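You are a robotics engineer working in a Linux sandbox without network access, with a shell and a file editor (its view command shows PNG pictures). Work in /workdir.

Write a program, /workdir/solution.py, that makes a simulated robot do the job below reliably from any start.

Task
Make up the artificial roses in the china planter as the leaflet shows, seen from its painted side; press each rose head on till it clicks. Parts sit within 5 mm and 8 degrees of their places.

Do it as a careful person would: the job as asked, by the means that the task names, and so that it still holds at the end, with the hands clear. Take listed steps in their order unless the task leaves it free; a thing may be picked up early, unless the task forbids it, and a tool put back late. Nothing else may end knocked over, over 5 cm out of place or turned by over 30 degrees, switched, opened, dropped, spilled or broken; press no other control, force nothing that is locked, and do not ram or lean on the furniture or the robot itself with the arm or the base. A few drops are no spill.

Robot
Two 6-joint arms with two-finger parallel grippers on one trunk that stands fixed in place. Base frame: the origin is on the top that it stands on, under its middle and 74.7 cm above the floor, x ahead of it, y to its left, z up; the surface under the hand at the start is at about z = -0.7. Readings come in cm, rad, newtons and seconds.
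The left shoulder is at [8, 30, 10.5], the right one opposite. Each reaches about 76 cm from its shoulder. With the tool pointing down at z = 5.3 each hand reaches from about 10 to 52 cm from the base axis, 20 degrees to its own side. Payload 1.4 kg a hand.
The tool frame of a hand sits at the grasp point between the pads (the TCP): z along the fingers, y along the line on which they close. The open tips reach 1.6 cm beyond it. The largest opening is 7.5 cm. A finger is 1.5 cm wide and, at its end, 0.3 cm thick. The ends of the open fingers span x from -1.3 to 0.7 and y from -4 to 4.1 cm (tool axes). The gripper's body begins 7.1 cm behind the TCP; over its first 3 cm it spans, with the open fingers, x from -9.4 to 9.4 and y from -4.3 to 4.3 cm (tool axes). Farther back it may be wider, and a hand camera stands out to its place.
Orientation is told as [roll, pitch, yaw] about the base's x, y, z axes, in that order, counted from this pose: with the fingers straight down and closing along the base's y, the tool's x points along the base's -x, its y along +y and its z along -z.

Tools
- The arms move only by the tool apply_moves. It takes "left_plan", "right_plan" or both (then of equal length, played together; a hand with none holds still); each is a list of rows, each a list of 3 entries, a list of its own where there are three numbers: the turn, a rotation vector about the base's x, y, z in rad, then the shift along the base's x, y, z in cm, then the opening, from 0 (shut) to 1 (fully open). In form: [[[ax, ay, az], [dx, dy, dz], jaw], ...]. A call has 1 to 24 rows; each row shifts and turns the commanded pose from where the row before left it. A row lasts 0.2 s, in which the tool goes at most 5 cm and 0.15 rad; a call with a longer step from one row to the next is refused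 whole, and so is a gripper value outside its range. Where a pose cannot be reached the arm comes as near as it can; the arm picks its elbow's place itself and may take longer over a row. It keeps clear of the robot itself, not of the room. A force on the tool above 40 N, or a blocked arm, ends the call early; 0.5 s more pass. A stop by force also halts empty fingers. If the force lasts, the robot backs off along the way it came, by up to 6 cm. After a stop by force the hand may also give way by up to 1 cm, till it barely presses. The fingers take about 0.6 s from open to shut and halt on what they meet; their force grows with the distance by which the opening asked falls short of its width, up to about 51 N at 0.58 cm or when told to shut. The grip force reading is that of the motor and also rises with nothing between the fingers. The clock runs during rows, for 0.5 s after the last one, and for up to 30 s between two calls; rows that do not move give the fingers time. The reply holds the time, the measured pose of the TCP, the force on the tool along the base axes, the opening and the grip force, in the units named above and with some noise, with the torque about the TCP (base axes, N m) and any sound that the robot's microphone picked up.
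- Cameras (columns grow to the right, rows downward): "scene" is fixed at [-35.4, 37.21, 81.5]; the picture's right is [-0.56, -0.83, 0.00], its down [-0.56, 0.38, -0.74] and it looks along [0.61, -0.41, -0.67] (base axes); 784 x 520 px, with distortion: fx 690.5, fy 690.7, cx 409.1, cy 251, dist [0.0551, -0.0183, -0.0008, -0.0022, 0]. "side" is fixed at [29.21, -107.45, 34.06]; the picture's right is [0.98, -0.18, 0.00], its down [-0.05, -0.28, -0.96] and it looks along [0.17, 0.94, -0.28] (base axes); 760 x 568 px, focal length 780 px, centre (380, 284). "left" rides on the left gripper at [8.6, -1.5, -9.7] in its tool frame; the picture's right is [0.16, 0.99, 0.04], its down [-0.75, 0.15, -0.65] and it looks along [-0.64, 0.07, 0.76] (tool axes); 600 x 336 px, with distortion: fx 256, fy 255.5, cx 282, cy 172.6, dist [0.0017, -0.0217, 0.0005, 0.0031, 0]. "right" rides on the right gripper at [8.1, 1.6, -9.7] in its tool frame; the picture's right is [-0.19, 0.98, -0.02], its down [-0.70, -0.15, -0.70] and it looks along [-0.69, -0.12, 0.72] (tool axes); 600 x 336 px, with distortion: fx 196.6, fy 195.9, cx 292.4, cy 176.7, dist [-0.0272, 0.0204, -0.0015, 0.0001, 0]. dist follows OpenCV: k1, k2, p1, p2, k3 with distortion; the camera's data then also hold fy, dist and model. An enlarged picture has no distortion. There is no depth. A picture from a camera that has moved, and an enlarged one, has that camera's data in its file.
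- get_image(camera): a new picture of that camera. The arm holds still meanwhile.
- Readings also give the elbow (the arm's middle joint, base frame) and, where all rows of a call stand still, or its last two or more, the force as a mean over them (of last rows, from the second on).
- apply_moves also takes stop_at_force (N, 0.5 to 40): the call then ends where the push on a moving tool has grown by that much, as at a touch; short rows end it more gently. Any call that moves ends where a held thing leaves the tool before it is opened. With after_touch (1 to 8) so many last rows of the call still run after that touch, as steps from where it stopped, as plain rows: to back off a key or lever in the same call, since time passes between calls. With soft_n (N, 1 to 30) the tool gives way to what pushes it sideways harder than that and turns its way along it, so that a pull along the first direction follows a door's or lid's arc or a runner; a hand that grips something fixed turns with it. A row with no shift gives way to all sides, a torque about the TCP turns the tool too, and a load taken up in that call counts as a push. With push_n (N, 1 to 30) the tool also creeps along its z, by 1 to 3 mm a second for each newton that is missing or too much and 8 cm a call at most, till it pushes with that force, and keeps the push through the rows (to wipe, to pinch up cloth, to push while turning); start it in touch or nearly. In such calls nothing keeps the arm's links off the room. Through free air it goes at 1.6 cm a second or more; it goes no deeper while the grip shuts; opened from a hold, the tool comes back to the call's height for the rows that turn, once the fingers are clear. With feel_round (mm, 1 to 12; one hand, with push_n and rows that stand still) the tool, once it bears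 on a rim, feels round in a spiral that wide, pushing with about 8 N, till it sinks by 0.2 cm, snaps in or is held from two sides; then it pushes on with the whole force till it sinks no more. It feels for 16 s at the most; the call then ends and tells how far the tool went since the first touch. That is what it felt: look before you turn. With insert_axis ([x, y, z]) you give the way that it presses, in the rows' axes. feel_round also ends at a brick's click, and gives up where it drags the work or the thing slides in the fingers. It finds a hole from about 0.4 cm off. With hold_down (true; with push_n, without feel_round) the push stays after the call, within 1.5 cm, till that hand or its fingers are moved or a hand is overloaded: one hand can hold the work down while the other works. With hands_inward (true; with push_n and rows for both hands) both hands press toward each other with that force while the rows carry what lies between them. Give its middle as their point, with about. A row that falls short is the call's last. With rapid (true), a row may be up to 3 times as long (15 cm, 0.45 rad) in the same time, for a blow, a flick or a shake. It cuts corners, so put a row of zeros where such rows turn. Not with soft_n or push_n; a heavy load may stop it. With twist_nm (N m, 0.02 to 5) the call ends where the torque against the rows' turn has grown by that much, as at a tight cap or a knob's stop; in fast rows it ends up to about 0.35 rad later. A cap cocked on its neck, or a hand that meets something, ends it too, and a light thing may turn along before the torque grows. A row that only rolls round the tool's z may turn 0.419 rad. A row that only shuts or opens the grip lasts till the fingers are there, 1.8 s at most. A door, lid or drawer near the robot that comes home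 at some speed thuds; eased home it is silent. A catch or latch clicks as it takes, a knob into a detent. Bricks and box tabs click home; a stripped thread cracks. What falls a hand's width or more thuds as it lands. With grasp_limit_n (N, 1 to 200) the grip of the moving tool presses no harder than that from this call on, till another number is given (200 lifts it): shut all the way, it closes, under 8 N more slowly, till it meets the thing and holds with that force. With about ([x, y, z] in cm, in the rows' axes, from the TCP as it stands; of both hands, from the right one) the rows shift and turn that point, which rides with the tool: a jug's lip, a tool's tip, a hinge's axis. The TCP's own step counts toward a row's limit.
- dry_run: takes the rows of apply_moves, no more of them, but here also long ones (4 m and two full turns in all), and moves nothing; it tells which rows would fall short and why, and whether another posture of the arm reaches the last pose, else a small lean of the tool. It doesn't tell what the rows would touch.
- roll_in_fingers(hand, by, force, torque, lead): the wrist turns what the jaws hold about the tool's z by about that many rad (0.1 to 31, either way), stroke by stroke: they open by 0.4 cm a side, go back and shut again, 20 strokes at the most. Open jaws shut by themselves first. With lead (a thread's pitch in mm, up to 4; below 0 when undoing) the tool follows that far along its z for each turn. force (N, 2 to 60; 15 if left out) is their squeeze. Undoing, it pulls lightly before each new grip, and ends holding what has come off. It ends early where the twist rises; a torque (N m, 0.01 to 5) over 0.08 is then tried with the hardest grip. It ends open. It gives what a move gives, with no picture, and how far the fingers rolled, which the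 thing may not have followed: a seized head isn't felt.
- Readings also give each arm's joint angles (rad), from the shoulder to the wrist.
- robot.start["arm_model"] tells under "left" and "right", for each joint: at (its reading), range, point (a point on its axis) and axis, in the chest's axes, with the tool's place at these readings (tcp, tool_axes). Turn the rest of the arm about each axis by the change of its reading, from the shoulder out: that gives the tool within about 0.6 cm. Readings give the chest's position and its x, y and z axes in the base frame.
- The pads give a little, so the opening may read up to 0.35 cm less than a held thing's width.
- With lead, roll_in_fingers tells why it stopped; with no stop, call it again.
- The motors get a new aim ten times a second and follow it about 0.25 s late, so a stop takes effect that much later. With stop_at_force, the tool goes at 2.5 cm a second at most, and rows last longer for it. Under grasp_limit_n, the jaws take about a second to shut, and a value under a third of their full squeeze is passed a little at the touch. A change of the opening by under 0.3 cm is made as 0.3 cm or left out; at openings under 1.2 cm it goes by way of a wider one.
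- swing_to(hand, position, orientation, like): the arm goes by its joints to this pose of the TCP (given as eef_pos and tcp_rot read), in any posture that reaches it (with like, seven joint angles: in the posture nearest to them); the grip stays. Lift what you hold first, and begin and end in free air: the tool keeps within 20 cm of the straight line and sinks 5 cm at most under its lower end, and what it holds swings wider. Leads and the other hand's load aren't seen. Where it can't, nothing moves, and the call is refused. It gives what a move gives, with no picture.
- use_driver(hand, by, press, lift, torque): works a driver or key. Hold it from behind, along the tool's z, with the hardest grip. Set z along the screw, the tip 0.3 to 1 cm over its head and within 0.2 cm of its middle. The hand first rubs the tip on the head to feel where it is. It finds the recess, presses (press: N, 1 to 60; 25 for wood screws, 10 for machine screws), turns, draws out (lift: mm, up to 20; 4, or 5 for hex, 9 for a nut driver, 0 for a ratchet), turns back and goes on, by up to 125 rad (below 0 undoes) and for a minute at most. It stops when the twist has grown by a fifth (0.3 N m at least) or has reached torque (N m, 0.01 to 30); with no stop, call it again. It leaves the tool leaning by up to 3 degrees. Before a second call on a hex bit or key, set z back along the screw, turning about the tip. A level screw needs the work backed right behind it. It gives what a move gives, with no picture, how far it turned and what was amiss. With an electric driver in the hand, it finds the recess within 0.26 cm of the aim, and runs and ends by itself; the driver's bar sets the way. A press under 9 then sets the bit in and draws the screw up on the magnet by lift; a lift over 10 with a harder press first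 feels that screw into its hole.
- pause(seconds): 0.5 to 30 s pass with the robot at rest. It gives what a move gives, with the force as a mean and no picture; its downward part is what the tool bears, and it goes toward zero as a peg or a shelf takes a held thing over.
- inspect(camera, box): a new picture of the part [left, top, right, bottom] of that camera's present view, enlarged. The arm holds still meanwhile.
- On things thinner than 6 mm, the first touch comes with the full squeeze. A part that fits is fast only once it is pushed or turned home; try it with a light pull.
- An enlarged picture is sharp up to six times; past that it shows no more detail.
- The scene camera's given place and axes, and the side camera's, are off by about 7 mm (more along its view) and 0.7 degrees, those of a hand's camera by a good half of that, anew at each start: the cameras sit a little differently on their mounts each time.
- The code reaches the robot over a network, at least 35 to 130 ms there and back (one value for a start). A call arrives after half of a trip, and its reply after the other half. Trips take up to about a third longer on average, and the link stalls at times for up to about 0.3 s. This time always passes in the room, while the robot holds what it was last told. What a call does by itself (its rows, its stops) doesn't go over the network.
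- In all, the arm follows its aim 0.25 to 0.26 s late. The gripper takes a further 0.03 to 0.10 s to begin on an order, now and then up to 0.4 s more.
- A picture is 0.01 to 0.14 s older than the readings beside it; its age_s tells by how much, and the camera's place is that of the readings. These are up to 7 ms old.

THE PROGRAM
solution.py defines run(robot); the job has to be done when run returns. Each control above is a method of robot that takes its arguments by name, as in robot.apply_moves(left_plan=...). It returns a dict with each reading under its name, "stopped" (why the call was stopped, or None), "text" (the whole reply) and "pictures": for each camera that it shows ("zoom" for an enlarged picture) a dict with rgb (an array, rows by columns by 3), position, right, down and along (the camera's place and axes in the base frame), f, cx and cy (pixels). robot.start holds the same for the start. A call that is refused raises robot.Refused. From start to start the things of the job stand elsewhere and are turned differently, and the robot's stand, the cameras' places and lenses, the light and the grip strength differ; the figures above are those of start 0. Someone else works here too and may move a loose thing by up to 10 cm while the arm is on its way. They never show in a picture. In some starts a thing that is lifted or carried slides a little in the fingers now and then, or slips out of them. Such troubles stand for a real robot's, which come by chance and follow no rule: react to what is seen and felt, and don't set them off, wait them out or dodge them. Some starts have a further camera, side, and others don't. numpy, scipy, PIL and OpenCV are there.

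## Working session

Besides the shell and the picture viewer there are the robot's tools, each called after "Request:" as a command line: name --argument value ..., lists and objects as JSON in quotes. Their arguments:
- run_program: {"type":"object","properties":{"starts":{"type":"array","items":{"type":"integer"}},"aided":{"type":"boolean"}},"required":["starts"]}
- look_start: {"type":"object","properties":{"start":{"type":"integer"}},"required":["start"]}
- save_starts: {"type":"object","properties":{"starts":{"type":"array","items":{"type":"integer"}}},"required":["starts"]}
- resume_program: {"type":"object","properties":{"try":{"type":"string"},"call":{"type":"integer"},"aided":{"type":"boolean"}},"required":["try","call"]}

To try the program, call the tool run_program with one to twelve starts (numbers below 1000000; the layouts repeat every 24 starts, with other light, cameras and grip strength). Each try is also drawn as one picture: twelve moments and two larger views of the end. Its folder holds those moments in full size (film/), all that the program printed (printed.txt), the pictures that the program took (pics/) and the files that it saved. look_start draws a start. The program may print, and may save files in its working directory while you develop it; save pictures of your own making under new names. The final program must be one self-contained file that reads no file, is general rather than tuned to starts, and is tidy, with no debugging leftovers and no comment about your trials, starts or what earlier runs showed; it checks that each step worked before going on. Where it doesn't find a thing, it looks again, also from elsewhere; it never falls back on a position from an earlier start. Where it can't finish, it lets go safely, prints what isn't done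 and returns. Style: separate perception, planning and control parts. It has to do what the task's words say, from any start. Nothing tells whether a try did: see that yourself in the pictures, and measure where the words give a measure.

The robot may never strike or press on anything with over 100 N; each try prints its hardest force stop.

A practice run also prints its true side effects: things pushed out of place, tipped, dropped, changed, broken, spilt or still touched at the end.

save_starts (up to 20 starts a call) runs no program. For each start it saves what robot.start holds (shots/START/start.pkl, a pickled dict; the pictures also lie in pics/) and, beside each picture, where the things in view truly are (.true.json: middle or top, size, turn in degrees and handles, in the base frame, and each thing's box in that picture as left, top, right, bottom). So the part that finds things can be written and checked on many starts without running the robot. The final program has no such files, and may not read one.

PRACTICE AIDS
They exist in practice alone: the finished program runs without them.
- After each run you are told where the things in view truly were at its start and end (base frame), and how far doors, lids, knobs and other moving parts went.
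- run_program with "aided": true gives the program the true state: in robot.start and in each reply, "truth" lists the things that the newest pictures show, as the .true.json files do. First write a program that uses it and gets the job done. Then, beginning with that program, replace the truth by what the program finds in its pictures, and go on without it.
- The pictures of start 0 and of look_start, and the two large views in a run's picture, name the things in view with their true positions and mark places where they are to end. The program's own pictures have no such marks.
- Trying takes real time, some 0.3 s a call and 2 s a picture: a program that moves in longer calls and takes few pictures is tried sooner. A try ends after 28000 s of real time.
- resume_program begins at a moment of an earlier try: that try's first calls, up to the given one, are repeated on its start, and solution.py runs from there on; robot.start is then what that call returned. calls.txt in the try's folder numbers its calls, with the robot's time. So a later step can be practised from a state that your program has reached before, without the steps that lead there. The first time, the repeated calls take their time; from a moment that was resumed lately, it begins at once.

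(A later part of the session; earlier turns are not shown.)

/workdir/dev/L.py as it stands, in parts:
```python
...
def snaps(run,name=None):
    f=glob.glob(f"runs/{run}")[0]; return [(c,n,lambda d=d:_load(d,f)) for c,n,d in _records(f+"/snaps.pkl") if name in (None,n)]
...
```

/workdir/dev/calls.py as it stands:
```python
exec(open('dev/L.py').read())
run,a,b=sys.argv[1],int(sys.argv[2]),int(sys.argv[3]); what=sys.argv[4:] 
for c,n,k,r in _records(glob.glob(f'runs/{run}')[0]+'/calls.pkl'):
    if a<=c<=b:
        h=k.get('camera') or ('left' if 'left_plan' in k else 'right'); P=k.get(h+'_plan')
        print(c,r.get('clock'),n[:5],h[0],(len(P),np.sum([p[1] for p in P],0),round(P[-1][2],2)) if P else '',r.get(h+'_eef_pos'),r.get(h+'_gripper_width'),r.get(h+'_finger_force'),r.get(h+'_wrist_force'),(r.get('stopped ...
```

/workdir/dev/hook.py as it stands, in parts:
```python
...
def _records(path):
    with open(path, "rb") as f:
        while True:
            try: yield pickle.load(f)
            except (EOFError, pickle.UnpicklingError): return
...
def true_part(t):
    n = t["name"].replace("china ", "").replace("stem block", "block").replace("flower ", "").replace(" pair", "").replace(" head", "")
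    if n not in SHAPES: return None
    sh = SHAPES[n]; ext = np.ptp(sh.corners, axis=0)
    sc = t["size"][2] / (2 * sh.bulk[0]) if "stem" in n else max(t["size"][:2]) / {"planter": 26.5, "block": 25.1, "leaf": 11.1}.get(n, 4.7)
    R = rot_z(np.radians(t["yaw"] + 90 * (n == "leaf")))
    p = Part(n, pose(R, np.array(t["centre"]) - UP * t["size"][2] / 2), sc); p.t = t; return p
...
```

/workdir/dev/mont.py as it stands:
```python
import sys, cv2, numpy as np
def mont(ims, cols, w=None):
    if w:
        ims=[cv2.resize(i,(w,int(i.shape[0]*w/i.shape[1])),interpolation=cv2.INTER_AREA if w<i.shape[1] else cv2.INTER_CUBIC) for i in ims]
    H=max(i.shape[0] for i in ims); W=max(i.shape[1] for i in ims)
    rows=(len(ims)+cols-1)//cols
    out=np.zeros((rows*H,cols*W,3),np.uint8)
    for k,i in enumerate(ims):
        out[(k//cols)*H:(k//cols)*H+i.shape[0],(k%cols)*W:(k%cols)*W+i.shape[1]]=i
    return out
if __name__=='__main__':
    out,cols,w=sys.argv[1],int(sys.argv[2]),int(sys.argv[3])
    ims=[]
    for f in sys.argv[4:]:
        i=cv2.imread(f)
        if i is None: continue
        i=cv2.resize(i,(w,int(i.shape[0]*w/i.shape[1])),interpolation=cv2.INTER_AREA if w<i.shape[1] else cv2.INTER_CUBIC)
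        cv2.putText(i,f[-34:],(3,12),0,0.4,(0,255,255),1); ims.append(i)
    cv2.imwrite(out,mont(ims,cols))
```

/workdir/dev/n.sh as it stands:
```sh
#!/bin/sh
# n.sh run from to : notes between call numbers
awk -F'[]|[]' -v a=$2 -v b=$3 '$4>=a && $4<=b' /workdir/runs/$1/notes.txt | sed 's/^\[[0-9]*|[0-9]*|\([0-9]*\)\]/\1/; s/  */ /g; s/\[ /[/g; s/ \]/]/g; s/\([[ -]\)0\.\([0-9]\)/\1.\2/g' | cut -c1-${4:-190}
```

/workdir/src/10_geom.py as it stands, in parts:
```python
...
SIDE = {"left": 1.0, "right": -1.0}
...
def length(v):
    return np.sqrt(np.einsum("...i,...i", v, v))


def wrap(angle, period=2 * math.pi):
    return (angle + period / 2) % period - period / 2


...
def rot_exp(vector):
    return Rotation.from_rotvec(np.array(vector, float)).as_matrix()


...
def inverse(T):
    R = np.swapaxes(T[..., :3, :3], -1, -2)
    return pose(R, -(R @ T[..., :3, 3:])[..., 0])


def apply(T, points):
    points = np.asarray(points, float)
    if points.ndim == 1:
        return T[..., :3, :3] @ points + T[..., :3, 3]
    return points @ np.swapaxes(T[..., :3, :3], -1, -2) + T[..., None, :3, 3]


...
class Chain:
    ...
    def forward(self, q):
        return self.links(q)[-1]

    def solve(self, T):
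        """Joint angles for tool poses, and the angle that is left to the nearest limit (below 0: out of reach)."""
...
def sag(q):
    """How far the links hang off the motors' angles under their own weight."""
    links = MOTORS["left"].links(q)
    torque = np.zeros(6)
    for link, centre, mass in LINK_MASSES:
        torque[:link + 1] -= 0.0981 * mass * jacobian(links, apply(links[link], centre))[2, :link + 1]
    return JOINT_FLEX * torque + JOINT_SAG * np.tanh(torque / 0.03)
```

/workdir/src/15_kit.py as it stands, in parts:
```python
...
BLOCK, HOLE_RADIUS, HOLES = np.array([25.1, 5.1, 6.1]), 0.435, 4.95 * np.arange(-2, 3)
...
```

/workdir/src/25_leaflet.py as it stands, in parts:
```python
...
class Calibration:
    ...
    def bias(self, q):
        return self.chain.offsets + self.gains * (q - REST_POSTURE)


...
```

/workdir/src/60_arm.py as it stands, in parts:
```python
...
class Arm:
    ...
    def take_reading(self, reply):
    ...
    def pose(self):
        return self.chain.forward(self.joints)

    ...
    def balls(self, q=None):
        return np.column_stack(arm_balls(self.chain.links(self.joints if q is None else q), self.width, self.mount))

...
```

```bash
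cd /workdir; python3 dev/calls.py 028_start0 805 805 pink stand rack stems | cut -c1-300; python3 - <<'E'
exec(open('dev/L.py').read())
for c,n,k,r in _records('runs/028_start0/calls.pkl'):
    if c==0: print([(t['name'],t['centre'],t['size'],t['yaw']) for t in r['truth'] if not true_part(t)])
E
R=7 S=440 python3 dev/show.py 028_start0:814 | cut -c1-120
```

```text
805 None inspe r  None None None None   [([26.3, -44.1, 1.0], -114.0, 180)]
[('rose planter leaflet', [67.7, -8.5, 13.1], [43.7, 20.0, 27.6], -79.0)]
  place pink rose [1.23 0.79 0.7  0.6  0.51 0.62 0.67 0.74] [] 0.86 [ 25.91 -44.28   2.98] [ 0.1  -0.03]
```

View /tmp/m.png

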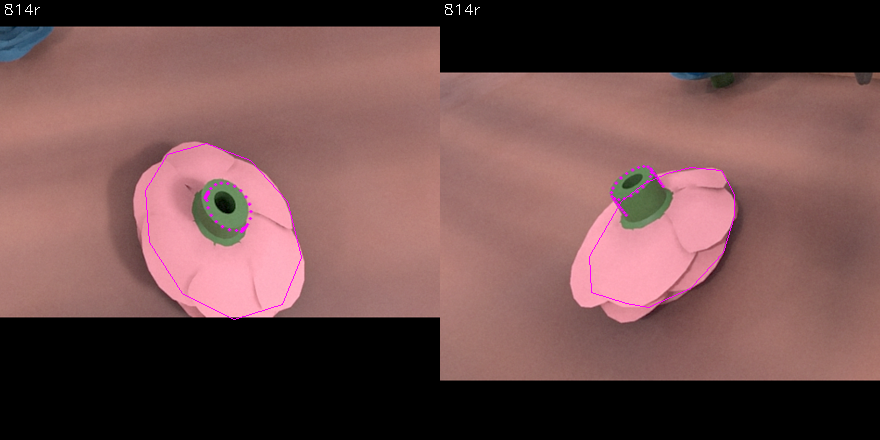

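```bash
cd /workdir; cat > dev/events.py <<'E'
exec(open('dev/L.py').read())
for pat in sys.argv[1:]:
  for run in sorted(glob.glob('runs/'+pat)):
    known=[]; hands={}; last={}
    for c,n,k,r in _records(run+'/calls.pkl'):
        before=dict(hands)
        for h in SIDE:
            if h+'_eef_pos' in r: hands[h]=np.array(r[h+'_eef_pos'])
        if r.get('stopped') or (r.get('heard') and 'snap' not in str(r['heard'])): print(run[5:],c,r.get('clock'),(r.get('stopped') or '')[:90],r.get('heard'))
        T=r.get('truth') or []
        now={}
        for t in T: now.setdefault(t['name'],[]).append(t)
        for name,ts in now.items():
            old=last.get(name)
            if old and len(old)==len(ts):
                for o,t in zip(old,ts):
                    d=np.array(t['centre'])-o['centre']; near=lambda P,H:min([length(np.array(P)-h) for h in H.values()])
                    if (length(d)>.8 or abs(t['tilt']-o['tilt'])>12) and (near(o['centre'],before)>8 or near(t['centre'],hands)>8) and not any(length(np.array(t['centre'])-x['centre'])<.3 for x in old):
                        print(run[5:],c,r.get('clock'),name,o['centre'],o['yaw'],o['tilt'],'->',t['centre'],t['yaw'],t['tilt'],'hand',round(near(o['centre'],before)),round(near(o['centre'],hands)))
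            last[name]=ts
E
python3 dev/events.py '028*' | cut -c1-200 | head -30
```

```text
028_start0 174 300.8 pink rose head [31.6, -48.1, 1.0] -133.0 0 -> [26.3, -44.1, 1.0] -114.0 180 hand 11 30
028_start3 1011 1483.8 blue rose head [39.8, -10.3, 13.8] 16.0 3 -> [39.0, -10.4, 13.8] 16.0 2 hand 15 15
028_start9 73 None brass contact rail [27.7, -84.4, 1.1] -96.0 0 -> [23.3, -83.9, 1.1] -96.0 0 hand 45 45
028_start9 196 337.1 stopped in row 5 (left hand): the held thing left the tool; the commanded pose is now the  None
028_start9 226 389.0 stem block [31.1, 24.1, 2.5] 78.0 0 -> [30.3, 24.1, 2.5] 81.0 0 hand 18 14
028_start9 232 403.2  thud
028_start9 232 403.2 china planter [15.2, 45.8, 27.6] 57.0 25 -> [23.4, 44.6, 3.1] 52.0 90 hand 3 25
028_start9 232 403.2 leaf pair [14.4, 41.2, 0.3] -133.0 0 -> [12.8, 40.6, 0.3] -119.0 19 hand 31 37
```

```bash
cd /workdir; python3 dev/calls.py 028_start0 168 176 pink | cut -c1-220; dev/n.sh 028_start0 160 180 140; cat > /tmp/a.py <<'E'
exec(open('dev/L.py').read())
C={c:(n,k,r) for c,n,k,r in _records('runs/028_start0/calls.pkl')}
job=snaps('028_start0','take_step')[0][2]()[0]; arm=job.station.arms[1]
for c in (170,172,174):
    p=max(k for k in C if k<c and 'right_eef_pos' in C[k][2]); arm.take_reading(C[p][2]); T=arm.motors.forward(arm.read); out=[]
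    for turn,sh,j in C[c][1].get('right_plan',[]):
        T=pose(rot_exp(np.array(turn))@T[:3,:3],T[:3,3]+sh); q=arm.motors.solve(T)[0]; B=arm.balls(q+arm.bias(q)+sag(q)); d=length(B[:,:3]-[31.6,-48.1,1.2])-B[:,3]-2.3; out.append('%.1f(%d)'%(d.min(),d.argmin()))
    print(c,*out)
E
python3 /tmp/a.py; ls runs/027_start58; cat runs/027_start58/printed.txt | tail -3
```

```text
168 290.2 apply r (19, array([4.45, 6.74, 1.86]), 0.0) [54.83, -26.04, 6.27] 0.0 34.5 [-0.7, 0.9, -0.9]   [([31.6, -48.1, 1.0], -133.0, 0)]
169 None inspe r  None None None None   [([31.6, -48.1, 1.0], -133.0, 0)]
170 293.6 apply r (10, array([-15.31, -21.11,   1.25]), 0.0) [40.11, -47.14, 7.81] 0.0 33.7 [2.2, -1.6, 0.3]   [([31.6, -48.1, 1.0], -133.0, 0)]
171 None inspe r  None None None None   [([31.6, -48.1, 1.0], -133.0, 0)]
172 296.0 apply r (8, array([-18.4 ,  -1.76,  -2.85]), 0.0) [21.58, -48.8, 5.52] 0.0 34.1 [0.8, -0.7, 0.5]   [([31.6, -48.1, 1.0], -133.0, 0)]
173 None inspe r  None None None None   [([31.6, -48.1, 1.0], -133.0, 0)]
174 300.8 apply r (17, array([27.92, 23.28,  2.76]), 0.0) [48.97, -25.42, 8.4] 0.0 33.3 [-4.1, -0.8, -1.3]   [([26.3, -44.1, 1.0], -114.0, 180)]
175 None inspe r  None None None None   [([26.3, -44.1, 1.0], -114.0, 180)]
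176 303.0 apply r (7, array([ 1.96, 10.59, -1.73]), 0.0) [51.35, -14.7, 6.82] 0.0 34.3 [-3.1, -1.7, -0.7]   [([26.3, -44.1, 1.0], -114.0, 180)]
160 place leaf [1.43 1.01 .77 .99] [.75 .66] .8 [49.89 3.29 -.33] [.01 -0.]
165 place leaf [1.78 .94 1.09 1.18] [.88 .79] .87 [24.23 30.05 -.29] [-.02 .01]
169 place red rose [.88 .74 .65 .67 .67 .74 .82 .67] [] .99 [56.04 -33.31 -.28] [-.04 -.06]
173 place pink rose [.84 .56 .59 .54 .63 .69 .63 .64] [] .84 [31.28 -48.03 -.3] [-.06 .05]
177 place yellow rose [1.17 .7 .59 .65 .88 .89 .9 .78] [] .99 [49.78 -20.22 -.18] [-.09 .04]
170 23.6(2) 22.3(24) 19.4(24) 16.7(24) 13.9(48) 10.6(48) 7.6(48) 6.2(48) 6.2(48) 6.2(48)
172 5.5(48) 3.2(48) 2.6(32) 3.9(33) 6.2(35) 7.1(41) 7.1(41) 7.1(41)
174 6.4(35) 3.9(33) 2.9(49) 3.8(48) 6.2(48) 9.2(48) 12.2(24) 14.0(24) 15.0(24) 15.0(24) 15.2(24) 16.1(24) 17.8(24) 20.0(24) 21.3(24) 21.3(24) 21.3(24)
calls.txt
film
film.png
log.pkl
notes.txt
pics
printed.txt
solution.py
```

```bash
cd /workdir; cat > dev/final.py <<'E'
exec(open('dev/L.py').read())
def final(run):
    T={}
    for c,n,k,r in _records(run+'/calls.pkl'):
        now={}
        for t in r.get('truth') or []: now.setdefault(t['name'],[]).append(t)
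        T.update(now)
    P=true_part(T['china planter'][0]); out=[]
    for ts in T.values():
        for t in ts:
            p=true_part(t)
            if p and p.kind!='planter':
                l=apply(inverse(P.pose),np.array(t['centre'])); k=np.abs(HOLES*P.scale-l[0]).argmin()
                out.append((k,l[2],'%d %s d=%.2f,%.2f foot %.2f top %.2f tilt %d'%(k,p.name,l[0]-HOLES[k]*P.scale,l[1],(l[2]-t['size'][2]/2)/P.scale,(l[2]+t['size'][2]/2)/P.scale,t['tilt'])+(' yaw %d'%np.degrees(wrap(np.radians(t['yaw']-P.t['yaw']),math.pi)) if p.kind in('leaf','block') else '')))
    for o in sorted(out): print(o[2])
if __name__=='__main__': final('runs/'+sys.argv[1])
E
python3 dev/final.py 028_start3; grep "check" runs/028_start3/notes.txt | cut -c1-100; dev/n.sh 028_start3 1114 1131 150
```

```text
0 short stem d=0.22,-0.15 foot 0.93 top 12.65 tilt 2
0 blue rose d=0.31,-0.26 foot 11.67 top 15.11 tilt 2
1 medium stem d=0.06,-0.07 foot 0.93 top 15.99 tilt 0
1 leaf d=0.08,0.03 foot 10.51 top 12.37 tilt 0 yaw 3
1 pink rose d=0.06,-0.07 foot 15.02 top 18.46 tilt 0
2 block d=0.10,-0.01 foot 0.93 top 7.07 tilt 0 yaw 0
2 long stem d=0.27,-0.24 foot 0.93 top 19.34 tilt 2
2 leaf d=0.45,-0.37 foot 13.85 top 15.71 tilt 2 yaw 1
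2 red rose d=0.54,-0.48 foot 18.36 top 21.80 tilt 2
3 medium stem d=0.21,-0.17 foot 0.93 top 15.99 tilt 2
3 leaf d=0.29,-0.28 foot 10.51 top 12.37 tilt 2 yaw -3
3 yellow rose d=0.49,-0.31 foot 15.02 top 18.46 tilt 2
4 short stem d=0.24,-0.12 foot 0.93 top 12.65 tilt 2
4 white rose d=0.33,-0.23 foot 11.67 top 15.11 tilt 2
[413|50|227] check block offset 0.13 high -0.04 twist -0.0 True
[538|56|301] check long stem offset 0.28 high -0.32 twist 0.0 True
[619|59|353] check medium stem offset 0.1 high 0.01 twist 0.0 True
[697|61|404] check medium stem offset 0.13 high -0.06 twist 0.0 True
[754|63|446] check short stem offset 0.05 high 0.03 twist 0.0 True
[809|64|488] check short stem offset 0.06 high -0.05 twist 0.0 True
[1122|70|663] check leaf offset 0.03 high -0.24 twist 0.07 True
[1519|79|895] check leaf offset 0.05 high -0.25 twist -0.05 True
[1581|80|939] check leaf offset 0.17 high -0.25 twist 0.03 True
[1651|81|976] check blue rose offset 0.25 high -0.03 twist 0.0 True
[1726|83|1015] check white rose offset 0.37 high 0.0 twist 0.0 True
[1804|84|1058] check pink rose offset 0.09 high -0.01 twist 0.0 True
[1877|85|1094] check yellow rose offset 0.49 high -0.03 twist 0.0 True
[1946|86|1129] check red rose offset 0.29 high -0.01 twist 0.0 True
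1114 joint 0 [.63 .88 .84 .84] [1.0, .86] rel [-.06 .1 .5] tilt [-0. -.01] [-.01 -.01] twist .0 sd [.05 .04 .03] slip [.04 .07 -.03] cross .8
1117 sink -.15 -.09 .04 [1.9 1.5 2.2]
1118 sink .2 .14 .04 [1.3 .2 1.2]
1119 sink .65 .6 .04 [1. -.2 .7]
1120 press 4.0 .91 .35 [.2 .6 1.4] 
1121 press 7.5 1.12 .16 [.9 -.5 7.4] 
1122 !! apply_moves None snap
1122 press 11.0 1.26 .22 [.1 -1.1 8.7] snap
1129 place red rose [1.28] [] 1.0 [39.73 -21.16 19.58] [-.05 -.03]
1129 check red rose offset .29 high -.01 twist .0 True
1131 END
```

```bash
cd /workdir; dev/n.sh 028_start2 698 734 150; cat src/34_survey.py | sed -n 1,145p
```

```text
698 sink .6 .07 .44 [-.8 -1. .7]
698 TROUBLE the leaf did not go onto the medium stem
704 place planter [1.78] [.84 .96] .76 [36.19 -1.8 .38] [.02 -0.]
704 carry -inf [.83 .09 1.81 .8 .4 .5]
704 TROUBLE the leaf cannot be placed as it is held
704 carry -inf [.83 .09 1.81 .8 .4 .5]
704 TROUBLE the leaf cannot be placed as it is held
704 carry -.65 [.27 -.2 2.52 .24 -.01 -.17]
721 place planter [1.87] [.6 .91] .92 [36.27 -1.78 .25] [.02 -0.]
725 place leaf [1.58 1.16 .76 .84] [.76 .8] .84 [35.72 -23.14 .22] [.01 0.]
725 take leaf -1.74 right tilt .6 [-.5 -.1 1.93] [35.72 -23.14 .22] None
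728 place leaf [1.59] [.7] .92 [36.09 -22.94 .12] [.01 0.]
728 confirm [-.29 .1 .3]
734 grip [-.03 -.05 -.04] .81 [.1 .2 -.2]


# ---- Finding the parts on the table ----

MAP_STEP = 0.3


def within(region, points, margin=0.0):
    """Whether points lie, seen from above, inside the hull of a region's points."""
    sides = ConvexHull(region[:, :2]).equations
    return (points[..., :2] @ sides[:, :2].T + sides[:, 2]).max(-1) < -margin


def footprint_template(pieces):
    """Weights that add up a map over the footprint of some convex pieces, less a ring round them."""
    half = int((max(length(corners[:, :2]).max() for corners in pieces) + 3) / MAP_STEP)
    inside = np.zeros((2 * half + 1,) * 2, np.uint8)
    for corners in pieces:
        cv2.fillConvexPoly(inside, cv2.convexHull(np.int32(np.rint(corners[:, 1::-1] / MAP_STEP + half))), 1)
    away = ndimage.distance_transform_edt(1 - inside) * MAP_STEP
    around = (away > 0.7) & (away < 2.2)
    return np.float32(inside / inside.sum() - around / around.sum())


class Survey:
    """Views of the table from several sides, and where they agree on a colour."""

    def __init__(self, views, palette, region):
        self.views, self.palette, self.masks, self.wedges = views, palette, {}, []
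        self.ranges = [view.free_range(view.balls, view.wedges) for view in views]
        axes = [np.arange(values.min() - 6, values.max() + 6, MAP_STEP) for values in region.T[:2]]
        self.cells, self.region = grid(*axes, [0]).reshape(len(axes[0]), -1, 3), region

    def keep_to_table(self, floor):
        """Narrows the region to the table that the robot stands on."""
        wood = ndimage.binary_opening(self.evidence("table", self.cells + floor * UP) > 0.3, iterations=3)
        labels = ndimage.label(wood)[0]
        self.region = self.cells[labels == np.bincount(labels[wood], minlength=1).argmax()][::7]

    def hide(self, parts):
        """Leaves known parts, and what lies behind them, out of account."""
        wedges = [solid_wedge(part.solid(), max(part.solid()[2] + 0.1, 0.5)) for part in parts]
        self.ranges = [np.minimum(free, view.free_range(None, wedges)) for free, view in zip(self.ranges, self.views)]
        self.wedges += wedges

    def votes(self, colour, points, slack=1):
        """For a 2-D array of points: how many views see the colour within slack pixels, and how many could."""
        if colour not in self.masks:
            self.masks[colour] = [np.float32(self.palette.mask(view, colour)) for view in self.views]
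        votes, voters = np.zeros((2,) + points.shape[:2], np.float32)
        for view, free, mask in zip(self.views, self.ranges, self.masks[colour]):
            pixels = view.project(points)
            shown = view.frames(pixels, 1) & (sample(free, pixels) > length(points - view.eye))
            votes, voters = votes + shown * sample(cv2.dilate(mask, np.ones((slack, slack))), pixels), voters + shown
        return votes, voters

    def evidence(self, colour, points, slack=1):
        votes, voters = self.votes(colour, points, slack)
        return np.maximum(votes - 0.6, 0) / np.maximum(voters - 0.4, 1.2)

    def places(self, evidence, pieces, turns, floor, count):
        """The poses on the table at which a footprint fits a map best, with their scores."""
        turns = [rot_z(yaw) for yaw in np.linspace(0, math.pi, turns, endpoint=False)]
        scores = np.array([cv2.filter2D(evidence, -1, footprint_template([corners @ R.T for corners in pieces]))
                           for R in turns])
        best, found = np.where(within(self.region, self.cells), scores.max(0), -1), []
        for _ in range(count):
            i, j = np.unravel_index(best.argmax(), best.shape)
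            found.append((best[i, j], pose(turns[scores[:, i, j].argmax()], self.cells[i, j] + floor * UP)))
            best[length(self.cells - self.cells[i, j]) < 3.5] = -1
        return found

    def best_views(self, part):
        worth = [view.shows(part.extent(), 0, self.wedges).mean() ** 2 * view.pixels_per_cm(part.middle)
                 for view in self.views]
        return [self.views[k] for k in np.argsort(worth)[:-7:-1] if worth[k] > 0]

    def find(self, name, floor, scale, spread, rest=np.eye(3)):
        """The likeliest part of that name on the table, and how well the views bear it out."""
        shape = SHAPES[name]
        pieces = [corners @ rest.T for _, corners in shape.pieces]
        low, high = np.sort(shape.corners @ rest[2])[[0, -1]]
        thin = name in STEM_HEIGHT
        evidence = self.evidence(shape.pieces[-1][0], self.cells + UP * (floor + 0.75 * (high - low)), 5 if thin else 1)
        places = self.places(evidence ** 2, pieces, 1 if "rose" in name else 45, floor - low, 3)
        found = []
        for worth, place in places:
            part = Part(name, place @ pose(rest), scale)
            if worth > 0.6 * places[0][0] or not found:
                seen = [patch for patch in patches(part, self.best_views(part), self.palette, self.wedges, 2, 9) if patch]
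                found.append((worth + 0.5 * search_pose(part, seen, spread), part))
        note(name, [round(float(w), 2) for w, _ in places], [round(float(w), 2) for w, _ in found])
        return max(found, key=lambda item: item[0])

    def find_stems(self, floor, scale):
        """The rack's pose, the five stems in it, and how well the views bear them out."""
        evidence = np.prod([self.evidence("green", self.cells + UP * (floor + z), 5) for z in (5.5, 8.5)], axis=0)
        worth, rack = self.places(evidence, [ring(0.45, 0, 8, scale * x) for x in RACK_HOLES], 72, floor, 1)[0]
        stems, costs = [], []
        for x in RACK_HOLES:
            stem = Part("short stem", rack @ pose(position=(scale * x, 0, RACK_FLOOR)), scale)
            seen = patches(stem, self.best_views(stem), self.palette, [solid_wedge(rack_solid(rack, scale))], 1, 12)
            search_pose(stem, [patch for patch in seen if patch], doubt(0.3, 0.01, 0.04))
            heights = np.array([STEM_HEIGHT[name] for name in STEM_ROW])[:, None] + np.linspace(-3, 3, 12)
            green = self.evidence("green", stem.at(heights.reshape(-1, 1) * UP).reshape(5, -1, 3), 9)
            stems.append(stem), costs.append(green[:, 7:].mean(1) - green[:, :5].mean(1))
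        names = [STEM_ROW[k] for k in linear_sum_assignment(costs)[1]]
        note("stems", worth, np.array(costs)[:, :3].round(1).tolist())
        return rack, [Part(name, stem.pose, scale) for name, stem in zip(names, stems)], worth

    def find_kit(self, floor):
        """Every part of the kit and the rack's pose, with the names of those that were not seen clearly."""
        self.keep_to_table(floor)
        found = [self.find(name, floor, 1.0, doubt(1.0, 0.6, 0.005, 0.05, 0.04)) for name in KIT[:2]]
        for _, part in found:
            fit_edges([part], [patches(part, self.best_views(part), self.palette, [], 0.5, 16)],
                      [doubt(0.4, 0.4, 0.005, 0.02, 0.02)])
        floor, scale = np.mean([(part.foot[2], part.scale) for _, part in found], axis=0)
        self.hide([part for _, part in found])
        rack, stems, worth = self.find_stems(floor, scale)
        found += [(2.5 * worth, stem) for stem in stems]
        self.hide(stems)
        redness = []
        for name in KIT[7:]:
            found.append(self.find(name, floor, scale, doubt(0.6, 0.5, 0.02, 0.06)))
            part = found[-1][1]
            if name in ("red rose", "pink rose"):
                votes, voters = self.votes("redness", part.at(ring(0.7, 2.4, 24))[None])
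                redness.append((votes.sum() / (voters.sum() + 1e-6), part))
            self.hide([part])
        note("redness", [value for value, _ in redness])
        (first, red), (second, pink) = redness
        if first < second:
            red.pose, pink.pose = pink.pose, red.pose
        return [part for _, part in found], rack, [part.name for worth, part in found if worth < 0.6]


def rack_round(stems, floor):
    """The pose of the rack in which the stems stand."""
    feet = np.array([stem.at(UP * RACK[2] / 2) for stem in stems])
    return pose(rot_z(bearing(np.linalg.svd(feet - feet.mean(0))[2][0])), np.r_[feet.mean(0)[:2], floor])


def rack_solid(rack, scale):
    return shifted(rack, UP * scale * RACK[2] / 2), scale * RACK / 2, 0.0
```

```bash
cd /workdir; cat dev/fake.py
```

```text
exec(open('dev/world.py').read())
class Fake:
    class Refused(Exception): pass
    def __init__(s,n):
        s.start=pickle.load(open(f'shots/{n}/start.pkl','rb')); s.calls=0; s.rows=0
    def reply(s):
        r={'stopped':None}
        for a in s.st.arms:
            T=s.aim[a.hand]; q=a.motors.solve(T)[0]; s.q[a.hand]=q=np.clip(s.q[a.hand],q-FRICTION_BAND,q+FRICTION_BAND); T=a.motors.forward(q); d=SIDE[a.hand]
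            r[a.hand+'_eef_pos']=T[:3,3]; r[a.hand+'_tcp_rot']=Rotation.from_matrix(T[:3,:3]@TOOL_DOWN).as_euler('xyz')
            r[a.hand+'_joint angles']=[-d*q[0],q[1],0,q[2],q[3],math.pi/2-d*q[4],-d*q[5]]
            near=[p for p in s.st.parts[1:] if length(apply(p.pose,p.balls()[:,:3])-apply(T,[0,0,.8])).min()<2]
            r[a.hand+'_gripper_width']=max([a.jaw*7.5]+[HANDLING[p.kind].width*p.scale-.1 for p in ([a.held] if a.held else near)]); r[a.hand+'_wrist_force']=[0,0,0]
        return r
    def apply_moves(s,**k):
        s.calls+=1
        for h in SIDE:
            for t,d,j in k.get(h+'_plan',[]):
                assert length(np.array(t))<=.15 and length(np.array(d))<=5,(t,d)
                s.aim[h]=pose(rot_exp(t)@s.aim[h][:3,:3],s.aim[h][:3,3]+d); s.rows+=1
        r=s.reply()
        if 'grasp_limit_n' in k and any(a.held for a in s.st.arms): r['heard']='snap'
        return r
    def inspect(s,camera,box): return {'pictures':{'zoom':s.start['pictures'][camera]}}
class FI(Inspector):
    def __init__(s,st): s.station=st
    def fit(s,part,views,*a): return len(views)>0
    def fit_joint(s,arm,step,views,widen):
        def n(p,v):
            P=p.at(p.shape.edges(apply(inverse(p.pose),v.eye)/p.scale)[0]); P=P[length(P-step.mouth)<(20 if step.part.kind=='block' else 5)]; return int(v.shows(P,0,s.station.wedges()).sum())
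        N=[[n(p,v) for p in (step.part,step.base)] for v in views]; eyes=[v.eye for v,k in zip(views,N) if min(k)>5]
        note('  joint',widen,N,s.crossing(eyes,step.mouth),[round(length(v.eye-step.mouth)) for v in views]); return eyes
    def check(s,step):
        R=step.lined_up(step.depth); step.part.pose=R
def trial(n,verbose):
    global note
    log=[]
    def note(*a):
        log.append(' '.join(str(round(float(v),2) if isinstance(v,(float,np.floating)) else v) for v in a))
        if verbose: print(log[-1])
    f=Fake(n); job=Job(f); st=job.station=f.st=world(n,f); f.aim={a.hand:a.aim for a in st.arms}; f.q={a.hand:a.read for a in st.arms}
    if len(st.parts)!=15: print(n,'parts',len(st.parts)); return
    st.rise(); job.inspector=FI(st); job.fitter=Fitter(st,job.inspector); job.steps=plan_steps(st.parts,list(np.random.default_rng(n).permutation(ROSE_COLOURS))); t0=time.time()
    for a in st.arms: f.aim[a.hand]=a.aim=a.motors.forward(a.parked); a.send([a.aim])
    try: job.assemble()
    except Trouble as t: print(n,'GAVE UP',t)
    job.finish(); takes=[l.split() for l in log if l.startswith('take')]
    print(n,round(time.time()-t0),'s calls',f.calls,'sim',round(f.rows*.2+f.calls*.6),'takes',len(takes),'worst',sorted((float(t[t.index('tilt')-2]),t[t.index('tilt')-3]) for t in takes)[:3],sorted(set(l for l in log if 'TROUBLE' in l or 'skipped' in l)),flush=True)
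if __name__=='__main__':
    for n in sys.argv[2:]: trial(int(n),sys.argv[1]=='v')
```

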